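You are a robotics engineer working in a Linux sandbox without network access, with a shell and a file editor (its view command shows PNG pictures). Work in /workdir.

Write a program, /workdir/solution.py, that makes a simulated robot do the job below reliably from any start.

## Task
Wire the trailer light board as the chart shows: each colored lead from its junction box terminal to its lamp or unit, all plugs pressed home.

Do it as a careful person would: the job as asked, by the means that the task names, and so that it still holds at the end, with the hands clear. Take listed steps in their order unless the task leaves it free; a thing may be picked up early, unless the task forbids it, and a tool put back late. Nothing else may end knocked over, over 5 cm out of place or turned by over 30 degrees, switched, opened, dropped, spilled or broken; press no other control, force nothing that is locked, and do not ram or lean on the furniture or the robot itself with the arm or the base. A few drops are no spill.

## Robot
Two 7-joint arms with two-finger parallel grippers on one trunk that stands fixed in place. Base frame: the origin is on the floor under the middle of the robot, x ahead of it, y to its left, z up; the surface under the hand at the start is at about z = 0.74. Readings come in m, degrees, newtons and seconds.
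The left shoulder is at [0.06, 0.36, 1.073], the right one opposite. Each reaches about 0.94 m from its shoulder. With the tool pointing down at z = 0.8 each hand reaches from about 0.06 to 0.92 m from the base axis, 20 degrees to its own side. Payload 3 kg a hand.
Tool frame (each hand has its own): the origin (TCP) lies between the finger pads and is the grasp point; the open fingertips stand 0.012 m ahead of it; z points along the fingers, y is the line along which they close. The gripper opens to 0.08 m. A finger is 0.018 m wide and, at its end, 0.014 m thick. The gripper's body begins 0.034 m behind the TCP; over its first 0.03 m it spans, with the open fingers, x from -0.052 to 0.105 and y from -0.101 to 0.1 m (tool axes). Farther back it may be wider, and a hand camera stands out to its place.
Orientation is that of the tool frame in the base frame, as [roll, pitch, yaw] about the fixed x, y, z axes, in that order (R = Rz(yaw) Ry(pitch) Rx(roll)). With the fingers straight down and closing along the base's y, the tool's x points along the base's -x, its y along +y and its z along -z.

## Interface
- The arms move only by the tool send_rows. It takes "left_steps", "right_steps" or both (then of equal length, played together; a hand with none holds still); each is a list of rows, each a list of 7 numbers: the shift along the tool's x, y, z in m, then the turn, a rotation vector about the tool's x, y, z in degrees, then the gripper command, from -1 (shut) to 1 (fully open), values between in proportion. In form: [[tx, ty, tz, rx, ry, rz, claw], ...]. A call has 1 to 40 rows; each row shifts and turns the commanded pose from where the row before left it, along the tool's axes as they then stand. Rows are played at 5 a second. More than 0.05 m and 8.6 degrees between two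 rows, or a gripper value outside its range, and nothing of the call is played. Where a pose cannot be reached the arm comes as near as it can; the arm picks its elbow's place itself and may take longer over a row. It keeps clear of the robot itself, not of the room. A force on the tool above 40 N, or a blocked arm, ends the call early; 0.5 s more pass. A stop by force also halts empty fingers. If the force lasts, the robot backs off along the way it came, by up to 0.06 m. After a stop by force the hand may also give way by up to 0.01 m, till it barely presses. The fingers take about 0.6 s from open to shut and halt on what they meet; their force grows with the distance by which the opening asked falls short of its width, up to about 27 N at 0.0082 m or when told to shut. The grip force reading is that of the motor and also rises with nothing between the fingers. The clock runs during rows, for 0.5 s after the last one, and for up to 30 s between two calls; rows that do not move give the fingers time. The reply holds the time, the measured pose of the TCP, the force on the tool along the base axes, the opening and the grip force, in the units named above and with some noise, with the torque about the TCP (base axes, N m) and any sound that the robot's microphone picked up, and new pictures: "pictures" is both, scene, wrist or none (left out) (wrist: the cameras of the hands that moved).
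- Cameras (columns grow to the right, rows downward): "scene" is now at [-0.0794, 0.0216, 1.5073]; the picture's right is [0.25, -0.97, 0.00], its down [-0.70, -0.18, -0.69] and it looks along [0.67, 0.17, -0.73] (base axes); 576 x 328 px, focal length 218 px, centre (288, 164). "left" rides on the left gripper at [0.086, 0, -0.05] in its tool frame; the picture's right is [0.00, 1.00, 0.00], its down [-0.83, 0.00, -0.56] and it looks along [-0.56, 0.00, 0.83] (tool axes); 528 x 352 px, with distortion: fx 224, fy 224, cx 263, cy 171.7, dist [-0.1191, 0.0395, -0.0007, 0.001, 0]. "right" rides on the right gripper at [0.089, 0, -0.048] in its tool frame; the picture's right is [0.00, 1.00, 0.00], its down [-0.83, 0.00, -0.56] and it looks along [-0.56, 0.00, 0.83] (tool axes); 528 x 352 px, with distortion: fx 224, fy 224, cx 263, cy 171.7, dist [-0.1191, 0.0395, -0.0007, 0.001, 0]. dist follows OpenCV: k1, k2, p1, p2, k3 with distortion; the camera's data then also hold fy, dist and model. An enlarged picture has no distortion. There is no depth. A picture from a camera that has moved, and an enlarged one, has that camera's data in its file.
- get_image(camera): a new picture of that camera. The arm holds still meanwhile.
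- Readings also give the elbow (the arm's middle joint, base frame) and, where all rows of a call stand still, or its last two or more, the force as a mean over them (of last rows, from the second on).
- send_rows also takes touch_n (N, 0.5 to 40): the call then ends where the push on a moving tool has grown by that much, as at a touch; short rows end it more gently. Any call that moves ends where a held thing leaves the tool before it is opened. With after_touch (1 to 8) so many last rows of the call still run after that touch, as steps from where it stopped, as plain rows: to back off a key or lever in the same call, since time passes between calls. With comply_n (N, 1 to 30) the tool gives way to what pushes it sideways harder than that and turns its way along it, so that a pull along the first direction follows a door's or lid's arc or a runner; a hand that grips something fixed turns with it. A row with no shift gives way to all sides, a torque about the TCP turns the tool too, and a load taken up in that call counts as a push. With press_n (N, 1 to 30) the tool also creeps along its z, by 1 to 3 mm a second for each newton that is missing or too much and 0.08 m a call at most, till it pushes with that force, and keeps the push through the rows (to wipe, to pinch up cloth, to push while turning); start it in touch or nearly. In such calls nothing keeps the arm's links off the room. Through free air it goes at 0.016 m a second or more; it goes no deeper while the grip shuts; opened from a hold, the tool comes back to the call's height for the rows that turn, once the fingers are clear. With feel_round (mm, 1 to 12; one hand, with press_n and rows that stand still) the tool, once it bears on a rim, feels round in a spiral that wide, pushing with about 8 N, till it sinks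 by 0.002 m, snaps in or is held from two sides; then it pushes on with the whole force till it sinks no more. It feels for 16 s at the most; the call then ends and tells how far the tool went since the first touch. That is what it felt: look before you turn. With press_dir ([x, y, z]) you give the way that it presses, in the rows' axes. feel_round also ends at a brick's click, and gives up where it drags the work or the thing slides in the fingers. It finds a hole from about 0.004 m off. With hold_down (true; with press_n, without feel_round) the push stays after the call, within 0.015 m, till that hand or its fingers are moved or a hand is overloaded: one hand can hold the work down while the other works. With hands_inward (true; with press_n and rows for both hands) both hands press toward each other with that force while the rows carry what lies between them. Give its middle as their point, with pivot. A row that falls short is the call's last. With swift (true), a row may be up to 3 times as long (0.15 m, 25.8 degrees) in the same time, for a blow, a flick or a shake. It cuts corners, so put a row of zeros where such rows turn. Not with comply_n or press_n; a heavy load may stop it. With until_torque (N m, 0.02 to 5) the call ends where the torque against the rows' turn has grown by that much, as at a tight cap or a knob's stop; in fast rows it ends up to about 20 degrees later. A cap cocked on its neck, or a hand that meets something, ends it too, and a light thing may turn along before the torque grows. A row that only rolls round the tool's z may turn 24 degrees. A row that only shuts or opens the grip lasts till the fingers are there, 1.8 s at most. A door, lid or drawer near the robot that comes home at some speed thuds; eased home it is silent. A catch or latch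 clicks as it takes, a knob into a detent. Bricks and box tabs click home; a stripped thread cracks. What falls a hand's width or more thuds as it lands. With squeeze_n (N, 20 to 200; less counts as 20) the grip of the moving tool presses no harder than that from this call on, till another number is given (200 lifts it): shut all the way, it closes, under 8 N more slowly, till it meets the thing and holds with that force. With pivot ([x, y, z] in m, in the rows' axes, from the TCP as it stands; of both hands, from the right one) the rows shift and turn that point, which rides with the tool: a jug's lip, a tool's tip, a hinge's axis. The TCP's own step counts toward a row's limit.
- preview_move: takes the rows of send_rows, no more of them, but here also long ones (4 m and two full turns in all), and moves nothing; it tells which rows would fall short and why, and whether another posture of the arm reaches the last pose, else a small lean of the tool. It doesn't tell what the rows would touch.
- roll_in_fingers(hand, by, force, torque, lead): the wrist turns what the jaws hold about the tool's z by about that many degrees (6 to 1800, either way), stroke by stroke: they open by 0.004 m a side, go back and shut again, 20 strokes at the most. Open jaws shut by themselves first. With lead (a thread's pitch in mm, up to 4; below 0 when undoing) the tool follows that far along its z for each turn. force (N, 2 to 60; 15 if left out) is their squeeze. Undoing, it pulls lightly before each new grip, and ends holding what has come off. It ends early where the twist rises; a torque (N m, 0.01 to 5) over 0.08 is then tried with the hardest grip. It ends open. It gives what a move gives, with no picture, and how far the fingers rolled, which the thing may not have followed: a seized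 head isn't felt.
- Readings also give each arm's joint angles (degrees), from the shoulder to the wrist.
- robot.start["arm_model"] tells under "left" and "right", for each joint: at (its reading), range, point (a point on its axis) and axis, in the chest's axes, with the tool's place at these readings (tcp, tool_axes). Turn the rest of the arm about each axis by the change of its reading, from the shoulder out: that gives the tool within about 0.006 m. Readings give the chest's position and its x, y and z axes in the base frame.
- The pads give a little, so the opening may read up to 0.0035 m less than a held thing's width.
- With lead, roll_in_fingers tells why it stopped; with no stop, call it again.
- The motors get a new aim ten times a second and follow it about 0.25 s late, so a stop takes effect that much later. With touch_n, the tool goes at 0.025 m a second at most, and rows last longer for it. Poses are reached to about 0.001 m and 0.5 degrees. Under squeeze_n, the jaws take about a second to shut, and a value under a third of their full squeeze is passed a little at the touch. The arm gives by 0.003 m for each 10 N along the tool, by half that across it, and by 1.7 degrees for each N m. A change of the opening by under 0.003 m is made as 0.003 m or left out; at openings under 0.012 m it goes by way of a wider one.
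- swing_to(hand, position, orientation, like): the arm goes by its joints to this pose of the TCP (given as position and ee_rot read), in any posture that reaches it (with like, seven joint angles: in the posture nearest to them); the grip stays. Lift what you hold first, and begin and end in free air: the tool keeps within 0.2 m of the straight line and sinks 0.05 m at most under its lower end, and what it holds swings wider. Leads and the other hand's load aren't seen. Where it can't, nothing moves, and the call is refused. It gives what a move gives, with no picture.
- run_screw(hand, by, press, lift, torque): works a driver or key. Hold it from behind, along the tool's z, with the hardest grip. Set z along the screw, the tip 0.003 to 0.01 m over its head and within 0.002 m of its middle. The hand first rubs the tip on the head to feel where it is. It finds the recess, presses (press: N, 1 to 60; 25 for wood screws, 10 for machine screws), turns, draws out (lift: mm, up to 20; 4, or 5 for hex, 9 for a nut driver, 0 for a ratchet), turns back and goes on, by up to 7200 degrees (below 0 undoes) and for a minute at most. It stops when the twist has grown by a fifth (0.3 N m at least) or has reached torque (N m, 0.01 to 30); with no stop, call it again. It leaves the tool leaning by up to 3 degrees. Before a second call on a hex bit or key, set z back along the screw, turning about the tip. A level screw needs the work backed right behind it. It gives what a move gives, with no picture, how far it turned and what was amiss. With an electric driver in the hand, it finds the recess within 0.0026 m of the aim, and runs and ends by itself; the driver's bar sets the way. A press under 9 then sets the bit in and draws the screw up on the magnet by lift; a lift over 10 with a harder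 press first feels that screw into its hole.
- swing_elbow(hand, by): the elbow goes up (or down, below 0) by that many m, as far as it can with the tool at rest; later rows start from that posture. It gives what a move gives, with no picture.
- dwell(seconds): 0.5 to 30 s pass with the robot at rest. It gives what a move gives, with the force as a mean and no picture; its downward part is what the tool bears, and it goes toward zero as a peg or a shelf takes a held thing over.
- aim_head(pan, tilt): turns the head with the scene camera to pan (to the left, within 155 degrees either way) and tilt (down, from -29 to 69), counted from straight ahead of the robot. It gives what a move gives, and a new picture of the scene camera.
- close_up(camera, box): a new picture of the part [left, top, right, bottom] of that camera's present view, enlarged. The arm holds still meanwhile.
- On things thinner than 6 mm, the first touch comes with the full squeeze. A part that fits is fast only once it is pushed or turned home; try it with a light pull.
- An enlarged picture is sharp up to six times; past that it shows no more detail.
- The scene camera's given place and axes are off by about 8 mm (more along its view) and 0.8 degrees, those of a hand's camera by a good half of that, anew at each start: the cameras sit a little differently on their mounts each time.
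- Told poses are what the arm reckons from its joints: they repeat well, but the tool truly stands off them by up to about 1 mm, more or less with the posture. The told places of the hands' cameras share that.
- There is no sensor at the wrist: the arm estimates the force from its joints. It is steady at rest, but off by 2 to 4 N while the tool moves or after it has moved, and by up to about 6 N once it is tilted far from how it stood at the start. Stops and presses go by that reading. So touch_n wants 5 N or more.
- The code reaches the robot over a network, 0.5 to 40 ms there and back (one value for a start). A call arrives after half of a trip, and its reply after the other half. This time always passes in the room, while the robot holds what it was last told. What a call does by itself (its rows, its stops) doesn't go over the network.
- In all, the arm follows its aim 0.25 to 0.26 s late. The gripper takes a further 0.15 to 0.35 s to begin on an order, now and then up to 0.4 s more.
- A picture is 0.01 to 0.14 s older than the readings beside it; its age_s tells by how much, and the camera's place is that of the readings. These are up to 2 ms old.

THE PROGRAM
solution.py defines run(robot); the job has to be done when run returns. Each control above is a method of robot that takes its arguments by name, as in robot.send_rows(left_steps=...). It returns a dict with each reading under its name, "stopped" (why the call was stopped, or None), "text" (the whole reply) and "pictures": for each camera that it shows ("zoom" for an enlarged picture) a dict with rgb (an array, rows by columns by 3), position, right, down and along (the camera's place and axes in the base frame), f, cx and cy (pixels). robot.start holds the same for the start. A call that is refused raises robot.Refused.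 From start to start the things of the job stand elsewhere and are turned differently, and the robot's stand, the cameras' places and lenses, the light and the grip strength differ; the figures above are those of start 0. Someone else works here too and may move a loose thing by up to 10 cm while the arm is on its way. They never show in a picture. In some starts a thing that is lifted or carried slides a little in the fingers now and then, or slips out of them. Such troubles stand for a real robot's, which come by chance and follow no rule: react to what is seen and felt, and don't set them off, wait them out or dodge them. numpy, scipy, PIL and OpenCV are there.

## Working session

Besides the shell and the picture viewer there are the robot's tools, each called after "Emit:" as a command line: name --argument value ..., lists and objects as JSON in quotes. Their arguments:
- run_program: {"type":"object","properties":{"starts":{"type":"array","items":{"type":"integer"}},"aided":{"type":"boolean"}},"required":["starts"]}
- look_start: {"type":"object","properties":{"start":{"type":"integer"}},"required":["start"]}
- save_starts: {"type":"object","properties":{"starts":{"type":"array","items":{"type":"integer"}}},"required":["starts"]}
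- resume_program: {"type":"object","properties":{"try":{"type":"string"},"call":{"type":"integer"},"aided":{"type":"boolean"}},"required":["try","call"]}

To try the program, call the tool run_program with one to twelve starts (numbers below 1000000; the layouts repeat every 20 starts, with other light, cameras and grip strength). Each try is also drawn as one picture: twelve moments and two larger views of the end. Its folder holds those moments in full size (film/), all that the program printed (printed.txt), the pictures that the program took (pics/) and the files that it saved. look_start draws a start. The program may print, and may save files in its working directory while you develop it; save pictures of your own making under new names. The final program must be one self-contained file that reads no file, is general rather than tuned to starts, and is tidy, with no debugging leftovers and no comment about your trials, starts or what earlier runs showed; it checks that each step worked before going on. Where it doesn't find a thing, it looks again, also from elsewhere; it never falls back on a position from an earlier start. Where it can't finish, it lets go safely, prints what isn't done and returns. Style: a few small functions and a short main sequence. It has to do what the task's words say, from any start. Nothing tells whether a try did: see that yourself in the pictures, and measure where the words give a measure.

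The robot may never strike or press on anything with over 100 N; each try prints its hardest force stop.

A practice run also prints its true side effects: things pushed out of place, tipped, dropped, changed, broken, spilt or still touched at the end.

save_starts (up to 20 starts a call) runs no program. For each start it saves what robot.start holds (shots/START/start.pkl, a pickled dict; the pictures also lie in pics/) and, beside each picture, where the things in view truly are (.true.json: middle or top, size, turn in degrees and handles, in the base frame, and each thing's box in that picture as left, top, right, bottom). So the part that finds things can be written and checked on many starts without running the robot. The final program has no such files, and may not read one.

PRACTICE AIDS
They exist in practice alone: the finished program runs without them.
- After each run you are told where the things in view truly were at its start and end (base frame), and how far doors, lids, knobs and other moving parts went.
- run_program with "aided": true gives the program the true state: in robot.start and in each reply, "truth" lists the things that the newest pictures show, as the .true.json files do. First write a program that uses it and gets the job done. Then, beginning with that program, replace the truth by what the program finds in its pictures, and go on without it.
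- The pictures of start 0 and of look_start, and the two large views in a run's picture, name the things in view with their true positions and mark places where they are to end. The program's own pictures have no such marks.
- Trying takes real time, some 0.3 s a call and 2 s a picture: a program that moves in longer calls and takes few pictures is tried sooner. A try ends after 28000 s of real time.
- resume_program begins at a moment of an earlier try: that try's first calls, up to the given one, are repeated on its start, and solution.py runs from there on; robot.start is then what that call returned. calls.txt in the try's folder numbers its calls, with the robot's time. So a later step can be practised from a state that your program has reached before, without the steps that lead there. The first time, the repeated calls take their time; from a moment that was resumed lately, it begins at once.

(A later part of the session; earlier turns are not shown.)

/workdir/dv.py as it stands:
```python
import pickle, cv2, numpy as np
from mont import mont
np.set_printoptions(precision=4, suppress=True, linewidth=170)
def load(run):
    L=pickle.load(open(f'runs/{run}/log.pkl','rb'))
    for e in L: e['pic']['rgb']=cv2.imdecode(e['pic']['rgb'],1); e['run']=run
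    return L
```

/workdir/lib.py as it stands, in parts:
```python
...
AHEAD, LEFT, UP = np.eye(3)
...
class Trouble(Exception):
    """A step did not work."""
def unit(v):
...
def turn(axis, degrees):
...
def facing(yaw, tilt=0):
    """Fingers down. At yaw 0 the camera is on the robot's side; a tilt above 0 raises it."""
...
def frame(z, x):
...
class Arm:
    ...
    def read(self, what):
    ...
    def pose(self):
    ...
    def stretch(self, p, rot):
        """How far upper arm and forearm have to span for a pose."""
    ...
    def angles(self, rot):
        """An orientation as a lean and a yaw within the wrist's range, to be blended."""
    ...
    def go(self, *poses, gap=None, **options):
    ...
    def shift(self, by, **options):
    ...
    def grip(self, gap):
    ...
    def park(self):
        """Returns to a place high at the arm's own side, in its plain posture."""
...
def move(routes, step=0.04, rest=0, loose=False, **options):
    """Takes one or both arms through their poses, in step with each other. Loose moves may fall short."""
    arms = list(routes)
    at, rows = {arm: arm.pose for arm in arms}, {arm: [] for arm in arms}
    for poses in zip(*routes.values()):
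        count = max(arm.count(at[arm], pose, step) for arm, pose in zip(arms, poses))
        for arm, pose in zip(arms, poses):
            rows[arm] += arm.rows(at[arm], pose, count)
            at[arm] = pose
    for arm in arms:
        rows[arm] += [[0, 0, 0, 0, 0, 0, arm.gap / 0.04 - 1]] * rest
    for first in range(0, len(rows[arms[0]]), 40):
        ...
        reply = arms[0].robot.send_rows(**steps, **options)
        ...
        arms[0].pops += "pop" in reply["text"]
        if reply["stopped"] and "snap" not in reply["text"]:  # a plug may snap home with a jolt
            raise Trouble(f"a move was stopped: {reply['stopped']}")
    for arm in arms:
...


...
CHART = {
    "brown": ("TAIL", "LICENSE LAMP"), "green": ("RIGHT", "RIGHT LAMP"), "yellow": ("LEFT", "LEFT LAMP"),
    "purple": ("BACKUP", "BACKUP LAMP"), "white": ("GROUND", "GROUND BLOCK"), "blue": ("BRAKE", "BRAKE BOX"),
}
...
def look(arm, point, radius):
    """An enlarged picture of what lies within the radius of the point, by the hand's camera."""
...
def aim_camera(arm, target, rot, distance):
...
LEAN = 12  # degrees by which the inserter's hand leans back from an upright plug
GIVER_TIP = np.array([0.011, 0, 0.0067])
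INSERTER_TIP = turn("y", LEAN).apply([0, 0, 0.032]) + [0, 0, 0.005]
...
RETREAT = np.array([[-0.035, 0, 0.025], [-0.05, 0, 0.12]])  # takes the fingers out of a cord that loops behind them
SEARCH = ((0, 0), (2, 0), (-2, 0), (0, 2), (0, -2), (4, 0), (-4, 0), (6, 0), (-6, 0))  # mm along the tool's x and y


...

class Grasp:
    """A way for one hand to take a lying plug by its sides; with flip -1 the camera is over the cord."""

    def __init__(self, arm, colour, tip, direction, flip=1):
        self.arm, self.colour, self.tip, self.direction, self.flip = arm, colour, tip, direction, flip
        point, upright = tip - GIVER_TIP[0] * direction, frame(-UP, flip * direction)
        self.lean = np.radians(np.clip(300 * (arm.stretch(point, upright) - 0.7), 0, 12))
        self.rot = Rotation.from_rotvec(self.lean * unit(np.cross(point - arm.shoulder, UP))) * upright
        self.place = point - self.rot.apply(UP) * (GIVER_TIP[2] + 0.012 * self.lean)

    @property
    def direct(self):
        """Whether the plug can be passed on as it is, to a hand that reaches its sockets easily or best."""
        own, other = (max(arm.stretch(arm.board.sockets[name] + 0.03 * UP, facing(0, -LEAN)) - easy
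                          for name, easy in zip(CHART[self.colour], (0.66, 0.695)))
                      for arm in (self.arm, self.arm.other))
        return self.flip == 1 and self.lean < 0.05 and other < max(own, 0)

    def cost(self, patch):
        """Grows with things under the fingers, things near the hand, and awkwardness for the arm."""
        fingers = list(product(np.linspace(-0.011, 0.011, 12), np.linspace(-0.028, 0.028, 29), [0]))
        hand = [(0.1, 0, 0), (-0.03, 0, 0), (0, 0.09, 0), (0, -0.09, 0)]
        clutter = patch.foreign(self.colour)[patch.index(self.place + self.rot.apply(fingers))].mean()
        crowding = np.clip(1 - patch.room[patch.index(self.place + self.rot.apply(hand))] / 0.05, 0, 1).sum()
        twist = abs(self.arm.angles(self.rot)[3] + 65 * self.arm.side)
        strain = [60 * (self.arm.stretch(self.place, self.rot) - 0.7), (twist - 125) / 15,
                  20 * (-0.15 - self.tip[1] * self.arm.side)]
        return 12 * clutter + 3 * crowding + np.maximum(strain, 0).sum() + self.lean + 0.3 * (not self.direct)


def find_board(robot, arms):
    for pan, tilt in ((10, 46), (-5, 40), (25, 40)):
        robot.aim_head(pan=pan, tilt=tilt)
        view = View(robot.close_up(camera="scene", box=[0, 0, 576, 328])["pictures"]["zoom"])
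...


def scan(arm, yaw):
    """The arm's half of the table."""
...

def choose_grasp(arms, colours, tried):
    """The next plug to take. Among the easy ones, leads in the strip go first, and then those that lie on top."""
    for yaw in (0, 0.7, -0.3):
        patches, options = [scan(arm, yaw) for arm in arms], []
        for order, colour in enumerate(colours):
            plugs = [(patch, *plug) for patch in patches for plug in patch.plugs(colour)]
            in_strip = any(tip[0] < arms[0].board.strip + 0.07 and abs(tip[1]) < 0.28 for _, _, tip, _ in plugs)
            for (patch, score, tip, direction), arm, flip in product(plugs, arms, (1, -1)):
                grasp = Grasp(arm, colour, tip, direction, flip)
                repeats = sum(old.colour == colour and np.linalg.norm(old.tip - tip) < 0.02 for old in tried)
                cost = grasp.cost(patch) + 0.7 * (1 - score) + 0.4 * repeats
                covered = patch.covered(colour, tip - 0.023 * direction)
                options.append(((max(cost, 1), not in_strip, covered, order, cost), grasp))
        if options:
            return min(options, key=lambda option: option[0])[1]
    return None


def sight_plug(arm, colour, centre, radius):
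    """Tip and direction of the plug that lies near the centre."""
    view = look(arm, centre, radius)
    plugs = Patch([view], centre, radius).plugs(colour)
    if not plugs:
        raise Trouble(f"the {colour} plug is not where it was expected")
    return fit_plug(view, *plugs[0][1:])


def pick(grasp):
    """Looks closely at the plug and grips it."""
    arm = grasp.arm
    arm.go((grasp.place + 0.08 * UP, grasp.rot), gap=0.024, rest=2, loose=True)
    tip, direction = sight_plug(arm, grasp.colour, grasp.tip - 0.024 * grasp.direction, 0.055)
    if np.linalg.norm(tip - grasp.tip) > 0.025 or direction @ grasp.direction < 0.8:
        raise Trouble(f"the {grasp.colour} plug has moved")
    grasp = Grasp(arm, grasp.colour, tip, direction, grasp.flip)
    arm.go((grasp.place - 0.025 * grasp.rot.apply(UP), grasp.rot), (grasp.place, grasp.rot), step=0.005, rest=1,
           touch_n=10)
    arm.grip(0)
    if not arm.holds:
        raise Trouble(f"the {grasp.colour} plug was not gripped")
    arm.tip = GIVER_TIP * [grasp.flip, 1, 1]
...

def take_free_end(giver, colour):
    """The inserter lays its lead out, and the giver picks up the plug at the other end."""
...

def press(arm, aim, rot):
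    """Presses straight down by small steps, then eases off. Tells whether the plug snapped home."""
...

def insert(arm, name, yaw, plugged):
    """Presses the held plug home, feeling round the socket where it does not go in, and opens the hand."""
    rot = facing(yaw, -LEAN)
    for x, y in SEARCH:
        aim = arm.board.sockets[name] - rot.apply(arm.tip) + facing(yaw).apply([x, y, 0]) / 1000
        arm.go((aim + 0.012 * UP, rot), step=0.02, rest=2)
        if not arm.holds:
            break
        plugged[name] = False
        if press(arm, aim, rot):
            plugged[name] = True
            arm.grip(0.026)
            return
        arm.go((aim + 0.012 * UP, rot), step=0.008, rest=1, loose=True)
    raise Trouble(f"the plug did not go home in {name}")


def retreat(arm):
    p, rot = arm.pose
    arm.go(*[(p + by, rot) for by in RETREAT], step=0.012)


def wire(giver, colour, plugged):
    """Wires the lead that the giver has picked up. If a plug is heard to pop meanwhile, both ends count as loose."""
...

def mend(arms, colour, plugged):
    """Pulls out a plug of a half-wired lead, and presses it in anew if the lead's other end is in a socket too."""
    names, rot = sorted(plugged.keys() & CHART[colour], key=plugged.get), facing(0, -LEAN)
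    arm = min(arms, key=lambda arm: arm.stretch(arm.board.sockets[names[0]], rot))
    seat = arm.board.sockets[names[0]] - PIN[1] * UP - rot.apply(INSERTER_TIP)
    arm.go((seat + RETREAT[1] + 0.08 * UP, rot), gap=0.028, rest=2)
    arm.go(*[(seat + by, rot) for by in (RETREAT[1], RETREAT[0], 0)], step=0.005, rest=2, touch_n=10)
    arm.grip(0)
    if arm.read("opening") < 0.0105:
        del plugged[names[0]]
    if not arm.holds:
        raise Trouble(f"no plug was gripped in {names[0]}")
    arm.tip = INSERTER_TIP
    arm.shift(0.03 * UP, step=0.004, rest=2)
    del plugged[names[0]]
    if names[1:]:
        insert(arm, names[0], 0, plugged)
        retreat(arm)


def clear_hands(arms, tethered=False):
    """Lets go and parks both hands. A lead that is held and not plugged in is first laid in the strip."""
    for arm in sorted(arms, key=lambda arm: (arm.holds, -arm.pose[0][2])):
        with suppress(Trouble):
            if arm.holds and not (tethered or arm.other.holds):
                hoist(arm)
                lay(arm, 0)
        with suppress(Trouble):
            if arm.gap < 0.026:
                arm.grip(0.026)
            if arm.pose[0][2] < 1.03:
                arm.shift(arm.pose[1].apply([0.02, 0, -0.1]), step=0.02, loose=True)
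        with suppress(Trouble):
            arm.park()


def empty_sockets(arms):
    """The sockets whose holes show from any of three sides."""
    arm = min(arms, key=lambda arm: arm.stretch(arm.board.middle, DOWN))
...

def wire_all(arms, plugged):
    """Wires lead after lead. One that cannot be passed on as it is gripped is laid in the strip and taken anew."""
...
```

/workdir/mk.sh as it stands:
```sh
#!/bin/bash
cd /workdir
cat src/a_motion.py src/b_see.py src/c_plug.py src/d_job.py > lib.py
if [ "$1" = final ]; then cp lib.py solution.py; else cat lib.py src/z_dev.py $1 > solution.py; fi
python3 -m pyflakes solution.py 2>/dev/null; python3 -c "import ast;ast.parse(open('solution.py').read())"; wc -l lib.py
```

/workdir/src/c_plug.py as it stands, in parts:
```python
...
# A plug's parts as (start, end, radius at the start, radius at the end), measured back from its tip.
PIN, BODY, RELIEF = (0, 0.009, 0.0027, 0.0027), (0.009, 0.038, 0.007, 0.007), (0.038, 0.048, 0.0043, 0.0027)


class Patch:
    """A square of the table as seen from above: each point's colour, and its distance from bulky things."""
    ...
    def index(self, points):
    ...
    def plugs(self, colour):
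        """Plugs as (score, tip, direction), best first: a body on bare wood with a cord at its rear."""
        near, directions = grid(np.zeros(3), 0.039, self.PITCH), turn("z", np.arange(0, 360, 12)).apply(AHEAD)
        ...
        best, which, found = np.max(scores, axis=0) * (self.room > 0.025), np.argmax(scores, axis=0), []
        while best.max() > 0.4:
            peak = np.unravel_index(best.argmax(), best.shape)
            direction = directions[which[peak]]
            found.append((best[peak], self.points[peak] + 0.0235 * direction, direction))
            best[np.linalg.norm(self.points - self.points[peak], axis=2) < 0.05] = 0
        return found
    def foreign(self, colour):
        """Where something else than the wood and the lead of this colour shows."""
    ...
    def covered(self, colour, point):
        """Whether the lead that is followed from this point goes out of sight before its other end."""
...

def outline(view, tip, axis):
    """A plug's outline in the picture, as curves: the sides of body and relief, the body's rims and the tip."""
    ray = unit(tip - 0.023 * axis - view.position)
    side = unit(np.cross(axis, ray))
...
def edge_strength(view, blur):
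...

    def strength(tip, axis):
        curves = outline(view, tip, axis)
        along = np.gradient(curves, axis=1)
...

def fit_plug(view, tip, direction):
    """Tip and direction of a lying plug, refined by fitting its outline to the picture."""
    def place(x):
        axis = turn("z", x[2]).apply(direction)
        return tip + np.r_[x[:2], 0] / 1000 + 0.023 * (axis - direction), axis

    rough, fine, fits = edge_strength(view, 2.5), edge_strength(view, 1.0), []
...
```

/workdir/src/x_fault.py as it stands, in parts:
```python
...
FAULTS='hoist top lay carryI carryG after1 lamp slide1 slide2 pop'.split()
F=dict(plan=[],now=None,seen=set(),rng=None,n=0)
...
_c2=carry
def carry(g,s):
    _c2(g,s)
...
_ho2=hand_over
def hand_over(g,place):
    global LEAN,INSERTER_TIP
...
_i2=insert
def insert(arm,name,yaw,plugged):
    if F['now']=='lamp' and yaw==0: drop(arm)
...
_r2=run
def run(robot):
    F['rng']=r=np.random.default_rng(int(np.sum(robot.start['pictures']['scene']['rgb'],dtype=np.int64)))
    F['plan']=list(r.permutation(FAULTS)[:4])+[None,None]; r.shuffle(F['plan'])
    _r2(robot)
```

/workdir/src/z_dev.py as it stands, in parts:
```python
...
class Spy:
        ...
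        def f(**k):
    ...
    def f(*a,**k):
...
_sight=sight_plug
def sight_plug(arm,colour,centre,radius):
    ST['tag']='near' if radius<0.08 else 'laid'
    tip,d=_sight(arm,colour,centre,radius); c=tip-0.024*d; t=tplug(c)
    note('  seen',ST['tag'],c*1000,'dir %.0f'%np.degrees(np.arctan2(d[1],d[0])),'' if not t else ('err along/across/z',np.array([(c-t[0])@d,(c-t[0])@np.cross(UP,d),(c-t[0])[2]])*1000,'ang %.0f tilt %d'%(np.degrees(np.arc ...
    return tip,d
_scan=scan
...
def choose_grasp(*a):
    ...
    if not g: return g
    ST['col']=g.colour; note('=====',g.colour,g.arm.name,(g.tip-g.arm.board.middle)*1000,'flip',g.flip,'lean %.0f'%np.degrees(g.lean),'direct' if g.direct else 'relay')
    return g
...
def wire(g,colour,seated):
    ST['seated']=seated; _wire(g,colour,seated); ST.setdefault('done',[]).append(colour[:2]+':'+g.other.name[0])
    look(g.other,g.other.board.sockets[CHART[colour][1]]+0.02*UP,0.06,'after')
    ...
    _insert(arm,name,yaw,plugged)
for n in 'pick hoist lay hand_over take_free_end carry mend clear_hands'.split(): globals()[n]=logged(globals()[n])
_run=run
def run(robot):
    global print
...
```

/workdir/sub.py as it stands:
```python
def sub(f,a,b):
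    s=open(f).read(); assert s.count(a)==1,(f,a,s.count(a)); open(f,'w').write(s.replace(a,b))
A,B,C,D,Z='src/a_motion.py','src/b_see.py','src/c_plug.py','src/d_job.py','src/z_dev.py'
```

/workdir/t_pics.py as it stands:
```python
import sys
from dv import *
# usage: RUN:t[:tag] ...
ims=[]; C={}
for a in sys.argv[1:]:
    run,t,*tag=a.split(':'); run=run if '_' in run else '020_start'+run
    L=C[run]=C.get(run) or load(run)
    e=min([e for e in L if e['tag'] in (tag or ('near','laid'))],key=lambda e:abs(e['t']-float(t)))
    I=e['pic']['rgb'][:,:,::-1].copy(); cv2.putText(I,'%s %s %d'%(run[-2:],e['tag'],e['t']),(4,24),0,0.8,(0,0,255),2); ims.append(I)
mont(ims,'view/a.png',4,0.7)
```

View /workdir/view/a.png

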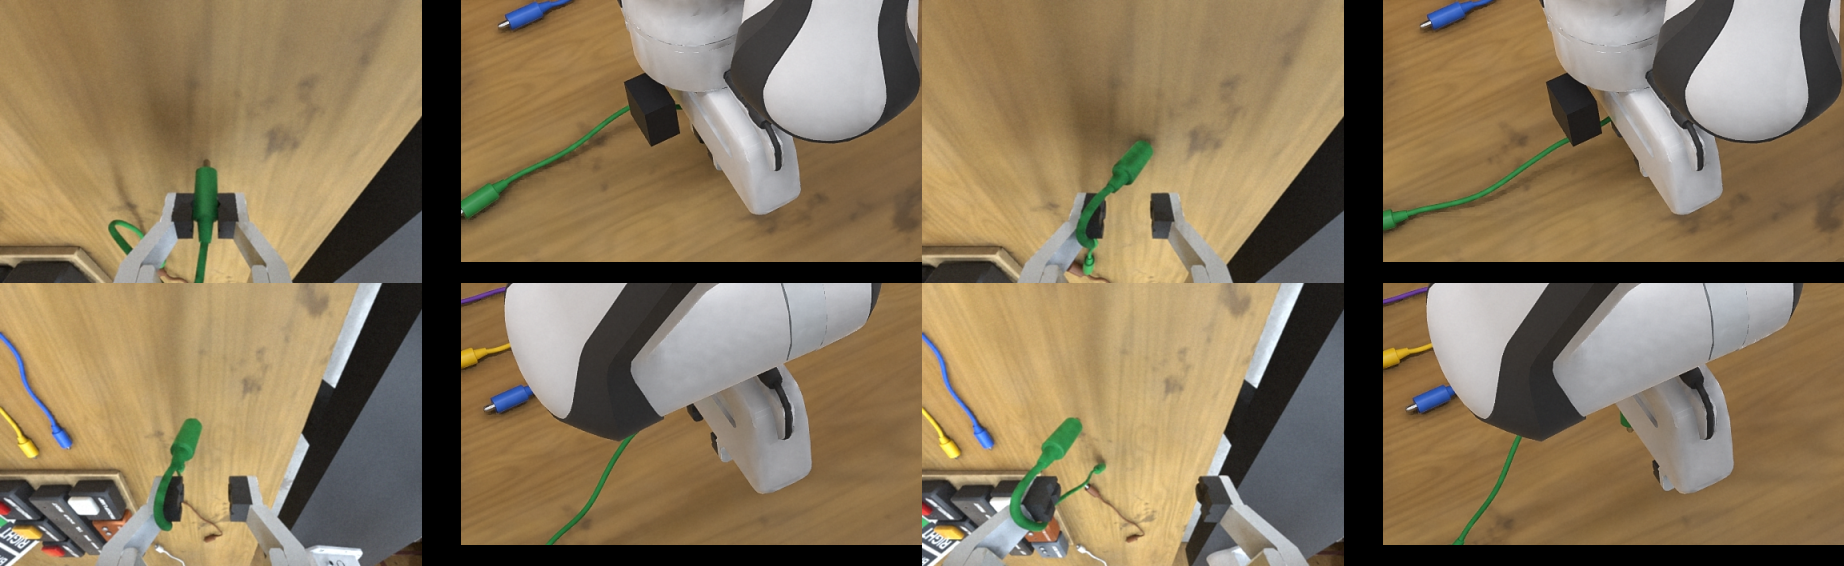

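```bash
cd /workdir; python3 ev.py 020_start76 170 860 | grep -v "seen near"; echo;  python3 ev.py 020_start76 1538 1900| grep -v "seen near"; echo; python3 ev.py 020_start77 1120 1500| grep -v "seen near"; echo; python3 ev.py 020_start69 1478 1850 | grep -v "seen near"; echo; python3 ev.py 020_start68 225 480; grep -h "held:" runs/020_start69/log.txt | sed -n 11p | cut -c1-200; grep -h "held:" runs/020_start72/log.txt | sed -n 4p | cut -c1-200
```

```text
171 #88 SAY INJECT drop hoist right
173 #89 ! send_rows None ['heard: thud']
175 #90 SAY slipped
208 #118 ===== brown left [92 499 -35] flip 1 lean 0 relay
294 #155 ===== brown right [-285 -107 -35] flip 1 lean 0 direct
360 #173 seen laid [453 40 747] dir -91 [-2 2 -2] t76
367 #176 SAY STOP row 19 (right hand): touch
427 #210 ===== green left [57 218 -35] flip -1 lean 0 relay
509 #247 ===== green right [-283 -260 -35] flip 1 lean 0 relay
586 #284 ===== green left [-312 -0 -34] flip -1 lean 0 relay
605 #287 SAY the green plug has moved
638 #315 ===== green left [-312 -0 -34] flip -1 lean 0 relay
659 #318 SAY the green plug has moved
692 #346 ===== green left [-312 40 -35] flip 1 lean 0 direct
731 #353 SAY INJECT slide [0 0 1] -1 deg
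757 #364 seen laid [498 -78 746] dir 110
764 #367 SAY STOP row 19 (left hand): passed its limit at 40 N 
821 #395 ! send_rows None ['heard: thud thud']
824 #401 ===== brown left [12 353 -35] flip 1 lean 0 relay

1538 #738 SAY INJECT pop
1566 #753 mend
1584 #758 SAY POP
1584 #758 ! send_rows None ['heard: pop']
1624 #786 mend
1642 #791 SAY POP
1642 #791 ! send_rows None ['heard: pop']
1692 #832 ===== blue right [-207 -359 -35] flip 1 lean 0 direct
1751 #850 seen laid [456 52 747] dir -111 [-2 -0 -2] t78
1758 #853 SAY STOP row 19 (right hand): touch
1796 #866 ! send_rows None ['heard: thud']
1808 #873 inspect: hidden {'BRAKE BOX'}
1819 #887 ===== brown right [-225 -79 -35] flip 1 lean 0 direct
1879 #905 seen laid [487 100 747] dir -153 [-1 -0 0] t90
1885 #908 ! short right [1 -0 57] [26 36 21 111 -19 35 32]
1885 #908 SAY STOP row 7 (right hand): touch (hand on the other arm)
1888 #910 ! send_rows None ['right hand out of reach approached as far as the arm can: row 5 (row 5: the arm would meet the other arm; short by 0.017 
1888 #910 ! short right [4 4 -35] [24 26 23 115 -16 41 30]
1888 #911 ! send_rows None ['right hand out of reach approached as far as the arm can: row 1 (row 1: the arm would meet the other arm; short by 0.037 
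1888 #911 ! short right [44 586 -171] [24 26 23 115 -16 41 30]

1125 #559 SAY INJECT drop carryI left
1128 #561 SAY slipped
1135 #564 ! send_rows None ['heard: thud']
1187 #595 ===== white right [-307 -109 -35] flip 1 lean 0 direct
1248 #613 seen laid [487 27 747] dir -67 [-0 -0 0] t90
1358 #684 ===== blue right [-111 -509 -35] flip 1 lean 0 direct
1414 #702 seen laid [544 63 747] dir -100 [-1 -0 0] t90

1478 #753 SAY INJECT drop lay left
1482 #755 SAY slipped
1488 #757 ! send_rows None ['heard: thud']
1519 #783 ===== blue left [-127 396 -35] flip 1 lean 0 relay
1591 #820 ===== blue right [-315 -177 -35] flip 1 lean 0 direct
1644 #838 seen laid [440 60 746] dir -109 [0 -0 -0] t90
1777 #946 SAY the plug did not go home in BRAKE
1832 #966 SAY came out: {'BRAKE'}
1842 #980 ===== blue right [-243 -88 -35] flip 1 lean 0 direct

226 #104 SAY INJECT drop carryG right
228 #105 ! send_rows None ['heard: thud']
230 #106 SAY slipped
296 #140 ===== brown left [-203 -32 -35] flip -1 lean 0 relay
315 #143 seen near [433 65 747] dir -36 [1 2 -1] t97
376 #177 ===== brown right [-275 -307 -35] flip 1 lean 0 direct
396 #180 seen near [371 -203 747] dir -68 [-0 -0 0] t90
441 #195 seen laid [425 106 747] dir -162 [-1 0 0] t90
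444 #196 ! send_rows None ['right hand out of reach approached as far as the arm can: row 6 (row 6: the arm would meet the other arm; short by 0.003 m
444 #196 ! short right [-1 -60 33] [30 17 17 130 -9 33 3]
444 #197 seen near [425 107 747] dir -159 [-1 -0 0] t90
445 #198 ! send_rows None ['right hand out of reach approached as far as the arm can: row 1 (row 1: the arm would meet the other arm; short by 0.004 m
445 #198 ! short right [-1 -59 112] [30 17 17 130 -9 33 3]
445 #198 TROUBLE in pick the right hand fell short of its place
445 #198 TROUBLE in take_free_end the right hand fell short of its place
445 #198 SAY the right hand fell short of its place
447 #200 ! send_rows None ['right hand out of reach approached as far as the arm can: row 1 (row 1: the arm would meet the other arm; short by 0.017 m
447 #200 ! short right [12 15 -100] [30 17 17 130 -9 33 3]
480 #209 ! send_rows None ['heard: thud']
1659 #845   held: tip-nominal [-0.1 -0.  -0.1] ('true centre off (tool x,y; up)', array([-1.3,  0.2,  0.6]), 'tilt', 0) open 12.8 grip 29.0
1192 #562   held: tip-nominal [-0.6 -0.   0.1] ('true centre off (tool x,y; up)', array([ 0.5, -1.4, -1.8]), 'tilt', 0) open 12.7 grip 30.0
```

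```bash
cd /workdir; cat > pr.py <<'E'
import sys,re
run=sys.argv[1]; t0,t1=map(float,sys.argv[2:4])
for l in open(f'runs/{run}/log.txt'):
    if t0<=float(l.split()[0])<=t1 and re.search(' press | held:|insert |INJECT',l):
        if ' press ' in l:
            S=re.findall(r'\[([^\]]*)\]\[([^\]]*)\](SNAP)?',l)
            print(l.split()[0],' '.join('%s:%s%s'%(p.split()[2],','.join(f.split()),s) for p,f,s in S[:-1]))
        else: print(re.sub(' +',' ',l.strip()).replace("('true centre off (tool x,y; up)', array","true")[:130])
E
python3 pr.py 020_start69 1655 1720; python3 pr.py 020_start72 1188 1260; python3 pr.py 020_start77 743 860|grep -v "^[0-9]* [0-9].*SNAP"; grep -n " press " runs/020_start75/log.txt | grep -v SNAP | cut -c1-20;  python3 t_pics.py 69:1659:held 72:1192:held 77:810:held 75:330:held 75:270:held 75:1640:held 67:1500:inspect 72:1372:inspect
```

```text
1658 #843 insert left BRAKE
1659 #845 held: tip-nominal [-0.1 -0. -0.1] true([-1.3, 0.2, 0.6]), 'tilt', 0) open 12.8 grip 29.0
1676 1.:-1,0,0 -0.2:0,-3,1 -1.3:-1,-4,4 -1.6:1,-3,5 -2.8:3,-2,8 -3.4:5,-3,10 -3.9:5,-2,12 -4.3:4,-3,14 -4.8:1,0,17 -5.2:1,0,19 -5.8:0,1,23 -6.3:-1,1,26 -6.4:-2,2,29
1695 1.1:0,0,2 0.1:0,-1,1 -1.:1,0,3 -2.1:-2,-2,4 -2.4:0,-2,6 -3.3:0,-2,8 -3.8:-1,-2,12 -4.2:1,-2,13 -4.6:1,-2,15 -5.:0,-2,18 -6.:1,1,20 -6.3:0,1,24 -6.7:0,2,27 -7.1:0,4,29
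1705 1.3:2,0,0 0.8:2,-1,3 0.7:0,0,7 0.7:0,2,10 0.7:0,1,14
1190 #560 insert left LEFT LAMP
1192 #562 held: tip-nominal [-0.6 -0. 0.1] true([ 0.5, -1.4, -1.8]), 'tilt', 0) open 12.7 grip 30.0
1210 1.6:-2,2,1 0.7:-1,2,4 -0.5:-1,2,5 -0.9:-2,2,8 -2.:1,1,10 -2.4:3,1,11 -2.7:2,1,13 -3.3:2,-1,15 -3.8:0,-1,18 -5.3:0,0,17 -5.7:0,-2,19 -6.2:-1,-2,22 -6.4:-2,-3,25 -6.6:-1,-3,28 -6.8:-2,-3,29
1234 1.1:0,0,1 0.4:2,1,2 -0.7:1,1,3 -1.5:0,2,5 -2.2:0,1,7 -2.3:1,1,10 -2.5:0,1,11 -3.1:1,1,14 -3.3:0,0,17 -3.9:-1,1,19 -4.1:-1,0,23 -4.4:0,0,24 -5.2:0,1,27 -10.8:0,-2,20 -10.9:-2,-1,23 -11.7:-3,0,25 -12.2:-2,0,26 -12.5:-1,1,28
1248 1.4:1,-2,0 -0.8:1,-1,0 -2.1:0,-1,0 -4.:0,0,1 -4.4:1,-1,2 -4.3:-2,-2,7 -4.4:1,-3,8 -4.4:-1,-2,11 -4.4:1,-4,14
743 #371 SAY INJECT slide [-2.9 0. 3.6] 5.2 deg
765 #380 insert left LEFT LAMP
766 #382 held: tip-nominal [0. 0. 0.] true([-3. , 0.3, -4.6]), 'tilt', 5) open 12.7 grip 41.2
782 2.7:-1,1,2 1.4:-2,1,4 1.2:-1,1,6 0.9:-1,0,8 0.8:2,0,10 0.4:1,-1,13 0.4:4,-2,14 0.1:0,-2,18 -0.5:-1,-1,19 -0.7:-1,-1,22 -1.1:-2,-2,25 -1.2:1,-2,25 -1.3:1,-2,29
86:685 #353   press 
87:693 #360   press 
88:703 #369   press 
197:1618 #863   pres
```

View /workdir/view/a.png

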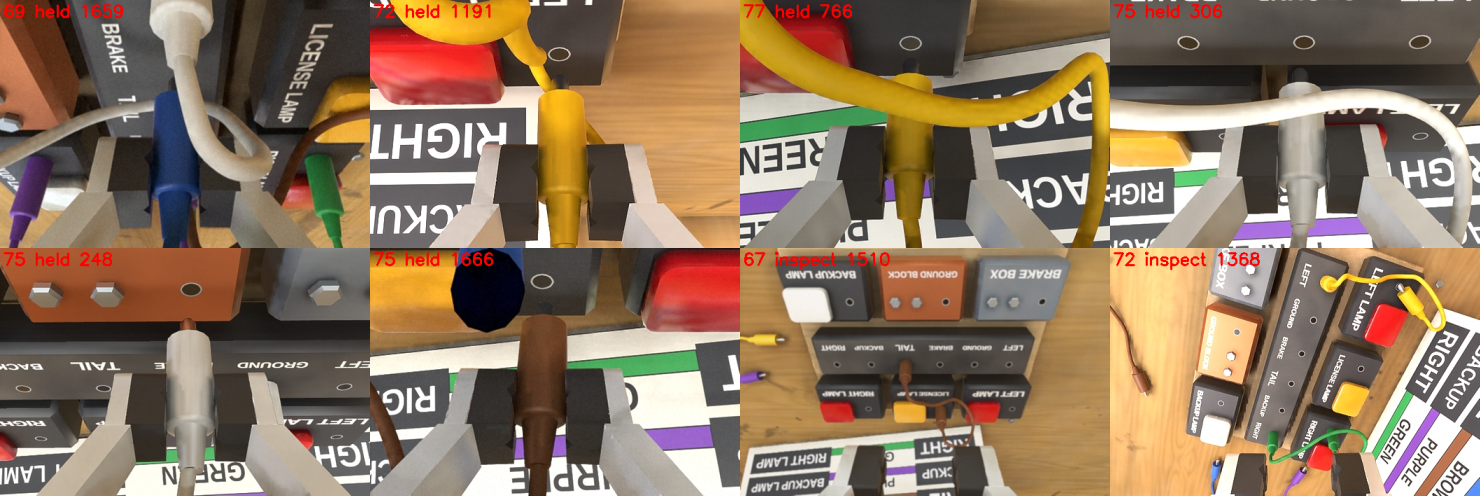

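```bash
cd /workdir
python3 - <<'E'
from sub import *
s=open(D).read()
head=s[:s.index('class Grasp')]
press=s[s.index('def press('):s.index('def insert(')]
find=s[s.index('def find_board('):s.index('def choose_grasp(')]
over=s[s.index('def hand_over('):s.index('def take_free_end(')]
carry=s[s.index('def carry('):s.index('def press(')]
wire=s[s.index('def retreat('):s.index('def mend(')]
empty=s[s.index('def empty_sockets('):s.index('def wire_all(')]
run=s[s.index('def run('):]
head=head.replace('''SEARCH = ((0, 0), (2, 0), (-2, 0), (0, 2), (0, -2), (4, 0), (-4, 0), (6, 0), (-6, 0))  # mm along the tool's x and y
''','''SEARCH = ((0, 0), (0, 0), (2, 0), (-2, 0), (0, 0), (0, 2), (0, -2), (4, 0), (-4, 0), (0, 0), (6, 0), (-6, 0))  # mm
''')
open(D,'w').write(head+'''class Grasp:
    """A way for one hand to take a lying plug by its sides; with flip -1 the camera is over the cord."""

    def __init__(self, arm, colour, middle, direction, flip=1):
        self.arm, self.colour, self.middle, self.direction, self.flip = arm, colour, middle, direction, flip
        point, upright = middle + (MIDDLE - GIVER_TIP[0]) * direction, frame(-UP, flip * direction)
        self.lean = np.radians(np.clip(300 * (arm.stretch(point, upright) - 0.7), 0, 12))
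        self.rot = Rotation.from_rotvec(self.lean * unit(np.cross(point - arm.shoulder, UP))) * upright
        self.place = point - self.rot.apply(UP) * (GIVER_TIP[2] + 0.012 * self.lean)
        self.twist = abs(arm.angles(self.rot)[3] + 65 * arm.side)
        self.hand = self.place + self.rot.apply([(0.1, 0, 0), (-0.03, 0, 0), (0, 0.09, 0), (0, -0.09, 0)])

    @property
    def direct(self):
        """Whether the plug can be passed on as it is, to a hand that reaches its sockets easily or best."""
        own, other = (max(arm.stretch(arm.board.sockets[name] + 0.03 * UP, facing(0, -LEAN)) - easy
                          for name, easy in zip(CHART[self.colour], (0.66, 0.695)))
                      for arm in (self.arm, self.arm.other))
        return self.flip == 1 and self.lean < 0.05 and other < max(own, 0)

    def cost(self, patch, others):
        """Grows with things under the fingers, near the hand or in the strip, and with awkwardness for the arm."""
        arm, fingers = self.arm, list(product(np.linspace(-0.011, 0.011, 12), np.linspace(-0.028, 0.028, 29), [0]))
        clutter = patch.foreign(self.colour)[patch.index(self.place + self.rot.apply(fingers))].mean()
        crowding = np.clip(1 - patch.room[patch.index(self.hand)] / 0.05, 0, 1).sum()
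        blocked = any(x < arm.board.strip + 0.09 and -0.28 < y * arm.side < 0.08 for x, y, _ in others)
        strain = [60 * (arm.stretch(self.place, self.rot) - 0.7), (self.twist - 125) / 15,
                  20 * (-0.14 - self.middle[1] * arm.side)]
        return (12 * clutter + 3 * crowding + 1.5 * blocked + np.maximum(strain, 0).sum() + self.lean
                + 0.3 * (not self.direct))


'''+find+'''def choose_grasp(arms, colours, tried):
    """The next plug to take. A lead that was begun goes first; then easy ones that lie on top, in the order given."""
    for yaw in (0, 0.7, -0.3):
        patches, options = [scan(arm, yaw) for arm in arms], []
        plugs = [(colour, patch, *plug) for colour in colours for patch in patches for plug in patch.plugs(colour)]
        for (colour, patch, score, middle, direction), arm, flip in product(plugs, arms, (1, -1)):
            grasp = Grasp(arm, colour, middle, direction, flip)
            others = [plug[3] for plug in plugs if plug[0] != colour and plug[2] > 0.5]
            repeats = sum(old.colour == colour and np.linalg.norm(old.middle - middle) < 0.02 for old in tried)
            cost = grasp.cost(patch, others) + 2 * (1 - score) ** 2 + 0.4 * repeats
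            begun = bool(tried) and tried[-1].colour == colour
            options.append(((max(cost, 1) - 2 * begun, patch.covered(colour, middle), colours.index(colour), cost),
                            grasp))
        if options:
            return min(options, key=lambda option: option[0])[1]
    return None


def sight_plug(arm, colour, centre, radius):
    """Middle and direction of the plug that lies near the centre."""
    view = look(arm, centre, radius)
    plugs = Patch([view], centre, radius).plugs(colour)
    if not plugs:
        raise Trouble(f"the {colour} plug is not where it was expected")
    return fit_plug(view, *max(plugs, key=lambda plug: plug[0] - 0.5 * np.linalg.norm(plug[1] - centre) / radius)[1:])


def pick(plan):
    """Looks closely at the plug and grips it. Returns the grasp as it turned out."""
    arm, colour = plan.arm, plan.colour
    arm.go((plan.place + 0.08 * UP, plan.rot), gap=0.024, rest=2, loose=True)
    middle, direction = sight_plug(arm, colour, plan.middle, 0.055)
    if np.linalg.norm(middle - plan.middle) > 0.025 or abs(direction @ plan.direction) < 0.8:
        raise Trouble(f"the {colour} plug lies otherwise than it seemed")
    grasp = Grasp(arm, colour, middle, direction, plan.flip * np.sign(direction @ plan.direction))
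    with suppress(Trouble):
        arm.go((grasp.place - 0.04 * grasp.rot.apply(UP), grasp.rot), (grasp.place, grasp.rot), step=0.004, rest=1,
               touch_n=10)
    if np.linalg.norm(arm.pose[0] - grasp.place) > 0.004:
        raise Trouble(f"the fingers did not get down to the {colour} plug")
    arm.grip(0)
    if not arm.holds:
        raise Trouble(f"the {colour} plug was not gripped")
    arm.tip = GIVER_TIP * [grasp.flip, 1, 1]
    return grasp


def hoist(arm):
    """Lifts a lead by one plug till it hangs free, and brings it over the strip."""
    (x, y, z), rot = arm.pose
    strip, height = arm.board.strip, min(z + 0.29, arm.board.level + 0.4)
    arm.go((np.array([x + np.clip(strip - x, -0.05, 0.05), y, height]), rot), (np.array([strip, y, height]), rot),
           step=0.015, loose=True)


def lay(arm, tilt):
    """Draws the hanging lead along the strip so that it trails out straight."""
    x, way, low = arm.board.strip - 0.03, arm.side * np.sign(arm.tip[0]), arm.board.level + arm.tip[2] + 0.004
    rot = facing(arm.outward, tilt)
    path = [(np.array([x, y * way, low + z]), rot) for y, z in ((-0.02, 0.17), (0.12, 0.04), (0.24, 0.01), (0.22, 0))]
    arm.go((np.array([x, -0.06 * way, arm.board.level + 0.28]), rot))
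    arm.go(*path[:2], step=0.025)
    arm.go(*path[2:], step=0.005, touch_n=10)


def take_free_end(holder, colour, tilt):
    """One hand lays its lead out, and the other picks up the plug at the free end."""
    arm, board = holder.other, holder.other.board
    arm.go((np.array([board.strip, 0.36 * arm.side, 1.0]), facing(arm.outward)))
    lay(holder, tilt)
    centre = np.array([board.strip, 0.02 * holder.side, board.level])
    aim_camera(arm, centre, facing(arm.outward), 0.27)
    grasp = Grasp(arm, colour, *sight_plug(arm, colour, centre, 0.13))
    clearance = np.min((holder.pose[0] - grasp.hand)[:, 1] * holder.side)
    if clearance < 0.08 or grasp.twist > 145 or pick(grasp).flip != 1:
        raise Trouble(f"the free {colour} plug lies askew")


def straighten(arm, colour):
    """Pulls the kinks out of a lead with both hands, and leaves it lying in the strip."""
    hoist(arm)
    take_free_end(arm, colour, 0)
    hands, x, low = (arm, arm.other), arm.board.strip - 0.02, arm.board.level + GIVER_TIP[2] + 0.004
    move({hand: [(hand.pose[0] + 0.05 * UP, hand.pose[1]),
                 (np.array([x, 0.13 * hand.side, low + 0.05]), facing(hand.outward))] for hand in hands}, step=0.015)
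    with suppress(Trouble):
        arm.shift(0.06 * arm.side * LEFT, step=0.0015, touch_n=6)
    move({hand: [(np.r_[hand.pose[0][:2], low] - 0.003 * hand.side * LEFT, hand.pose[1])] for hand in hands},
         step=0.005, touch_n=10)
    for hand in hands:
        hand.grip(0.026)


'''+over+carry+press+'''def insert(arm, name, yaw, plugged):
    """Presses the held plug home and opens the hand.

    Further tries feel round the socket, each coming from another side in case a cord got under the plug.
    """
    rot = facing(yaw, -LEAN)
    for number, (x, y) in enumerate(SEARCH):
        aim = arm.board.sockets[name] - rot.apply(arm.tip) + facing(yaw).apply([x, y, 0]) / 1000
        aside = facing(yaw + 90 * number).apply([0.012 * bool(number), 0, 0])
        arm.go(*[(aim + by, rot) for by in (aside + 0.035 * UP, aside + 0.014 * UP, 0.012 * UP)], step=0.012, rest=2)
        if not arm.holds:
            break
        plugged[name] = False
        if press(arm, aim, rot):
            plugged[name] = True
            arm.grip(0.026)
            return
        arm.go((aim + 0.05 * UP, rot), step=0.008, loose=True)
        del plugged[name]
    raise Trouble(f"the plug did not go home in {name}")


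'''+wire.replace("take_free_end(giver, colour)","take_free_end(inserter, colour, -LEAN)")+'''def mend(arms, colour, plugged):
    """Pulls out a plug of a half-wired lead, and presses it in anew if the lead's other end is in a socket too."""
    (name, *other_end), rot = sorted(plugged.keys() & CHART[colour], key=plugged.get), facing(0, -LEAN)
    arm = min(arms, key=lambda arm: arm.stretch(arm.board.sockets[name], rot))
    seat = arm.board.sockets[name] - PIN[1] * UP - rot.apply(INSERTER_TIP)
    arm.go((seat + RETREAT[1] + 0.08 * UP, rot), gap=0.028, rest=2)
    arm.go(*[(seat + by, rot) for by in (RETREAT[1], RETREAT[0], 0)], step=0.005, rest=2, touch_n=10)
    arm.grip(0)
    if arm.read("opening") < 0.0105:
        del plugged[name]
    if not arm.holds:
        raise Trouble(f"no plug was gripped in {name}")
    arm.tip, plugged[name] = INSERTER_TIP, False
    arm.shift(0.025 * UP, step=0.002, rest=2, loose=True)
    del plugged[name]
    if other_end:
        insert(arm, name, 0, plugged)
        retreat(arm)


def clear_hands(arms, tethered=False):
    """Lets go and parks both hands. A lead that is held and not plugged in is first laid in the strip."""
    for arm in sorted(arms, key=lambda arm: (arm.holds, -arm.pose[0][2])):
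        with suppress(Trouble):
            if arm.holds and not (tethered or arm.other.holds):
                hoist(arm)
                lay(arm, 50 * (arm.tip[2] > 0.02))  # tilted, so that an upright plug's cord drops clear of the fingers
        with suppress(Trouble):
            if arm.gap < 0.026:
                arm.grip(0.05 if arm.holds else 0.026)
            if arm.pose[0][2] < 1.03:
                p, rot = arm.pose
                arm.go(*[(p + rot.apply(by), rot) for by in ([0.035, 0, -0.025], [0.05, 0, -0.1])], step=0.015, loose=True)
        with suppress(Trouble):
            arm.park()


'''+empty+'''def take_turn(grasp, bent, plugged):
    """Picks a lead up and wires it, or straightens it if it was handled before, or just keeps hold of it."""
    grasp.arm.go((np.r_[grasp.place[:2], 1.0], grasp.rot), loose=True)
    grasp = pick(grasp)
    if grasp.colour in bent and grasp.flip == 1:
        straighten(grasp.arm, grasp.colour)
        bent.remove(grasp.colour)
    elif grasp.direct:
        bent.add(grasp.colour)
        wire(grasp.arm, grasp.colour, plugged)


def wire_all(arms, plugged):
    """Goes round after round, each ending with empty hands and a look at the sockets."""
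    tried, bent = [], set()
    for _ in range(40):
        half_wired = [colour for colour in unwired(plugged) if plugged.keys() & CHART[colour]]
        try:
            if half_wired:
                mend(arms, half_wired[0], plugged)
            elif unwired(plugged) and (grasp := choose_grasp(arms, unwired(plugged), tried)):
                tried.append(grasp)
                take_turn(grasp, bent, plugged)
            else:
                return
        except Trouble as trouble:
            print(trouble)
        clear_hands(arms, tethered=any(plugged.get(name) for colour in unwired(plugged) for name in CHART[colour]))
        for name in empty_sockets(arms):
            plugged.pop(name, None)


'''+run)
sub(C,'''(0.038, 0.048, 0.0043, 0.0027)
''','''(0.038, 0.048, 0.0043, 0.0027)
MIDDLE = 0.0235
''')
sub(C,'"""Plugs as (score, tip, direction)','"""Plugs as (score, middle, direction)')
sub(C,'''        while best.max() > 0.4:
            peak = np.unravel_index(best.argmax(), best.shape)
            direction = directions[which[peak]]
            found.append((best[peak], self.points[peak] + 0.0235 * direction, direction))
''','''        while best.max() > 0.25:
            peak = np.unravel_index(best.argmax(), best.shape)
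            found.append((best[peak], self.points[peak], directions[which[peak]]))
''')
sub(C,"ray = unit(tip - 0.023 * axis - view.position)","ray, tip = unit(middle - view.position), middle + MIDDLE * axis")
sub(C,"def outline(view, tip, axis)","def outline(view, middle, axis)")
sub(C,'''    def strength(tip, axis):
        curves = outline(view, tip, axis)''','''    def strength(middle, axis):
        curves = outline(view, middle, axis)''')
sub(C,'''def fit_plug(view, tip, direction):
    """Tip and direction of a lying plug, refined by fitting its outline to the picture."""
    def place(x):
        axis = turn("z", x[2]).apply(direction)
        return tip + np.r_[x[:2], 0] / 1000 + 0.023 * (axis - direction), axis
''','''def fit_plug(view, middle, direction):
    """Middle and direction of a lying plug, refined by fitting its outline to the picture."""
    def place(x):
        return middle + np.r_[x[:2], 0] / 1000, turn("z", x[2]).apply(direction)
''')
sub(A,'''        if reply["stopped"] and "snap" not in reply["text"]:  # a plug may snap home with a jolt
''','''        if reply["stopped"] and not ("snap" in reply["text"] or "pop" in reply["text"]):  # these come with a jolt
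''')
sub(Z,"tip,d=_sight(arm,colour,centre,radius); c=tip-0.024*d;","c,d=_sight(arm,colour,centre,radius);")
sub(Z,"    return tip,d","    return c,d")
sub(Z,"(g.tip-g.arm.board.middle)","(g.middle-g.arm.board.middle)")
sub(Z,"carry mend clear","carry mend straighten clear")
sub(Z,"ST['seated']=seated; _wire","_wire")
sub(Z,"_run=run\n","_all=wire_all\ndef wire_all(arms,plugged): ST['seated']=plugged; _all(arms,plugged)\n_run=run\n")
sub('src/x_fault.py',"""    F['plan']=list(r.permutation(FAULTS)[:4])+[None,None]; r.shuffle(F['plan'])
""","""    F['plan']=plan(r)
""")
E
cat > src/x_p1.py <<'E'
def plan(r): return ['lamp']
_u=unwired
def unwired(p): return [] if ST.get('done') else _u(p)
E
./mk.sh "src/x_fault.py src/x_p1.py"; grep -n "tip" src/c_plug.py | head -20; cat > t_prev.py <<'E'
E
```

```text
734 lib.py
11:# A plug's parts as (start, end, radius at the start, radius at the end), measured back from its tip.
67:    """A plug's outline in the picture, as curves: the sides of body and relief, the body's rims and the tip."""
68:    ray, tip = unit(middle - view.position), middle + MIDDLE * axis
73:    curves = [tip - (start + (end - start) * t) * axis + sign * (first + (last - first) * t) * side
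75:    curves += [tip - back * axis + BODY[2] * (cos * side + sign * sin * bulge)
77:    curves.append(tip + PIN[2] * (cos * side + sin * np.cross(ray, side) * np.sign(np.cross(ray, side) @ axis) - axis))
```

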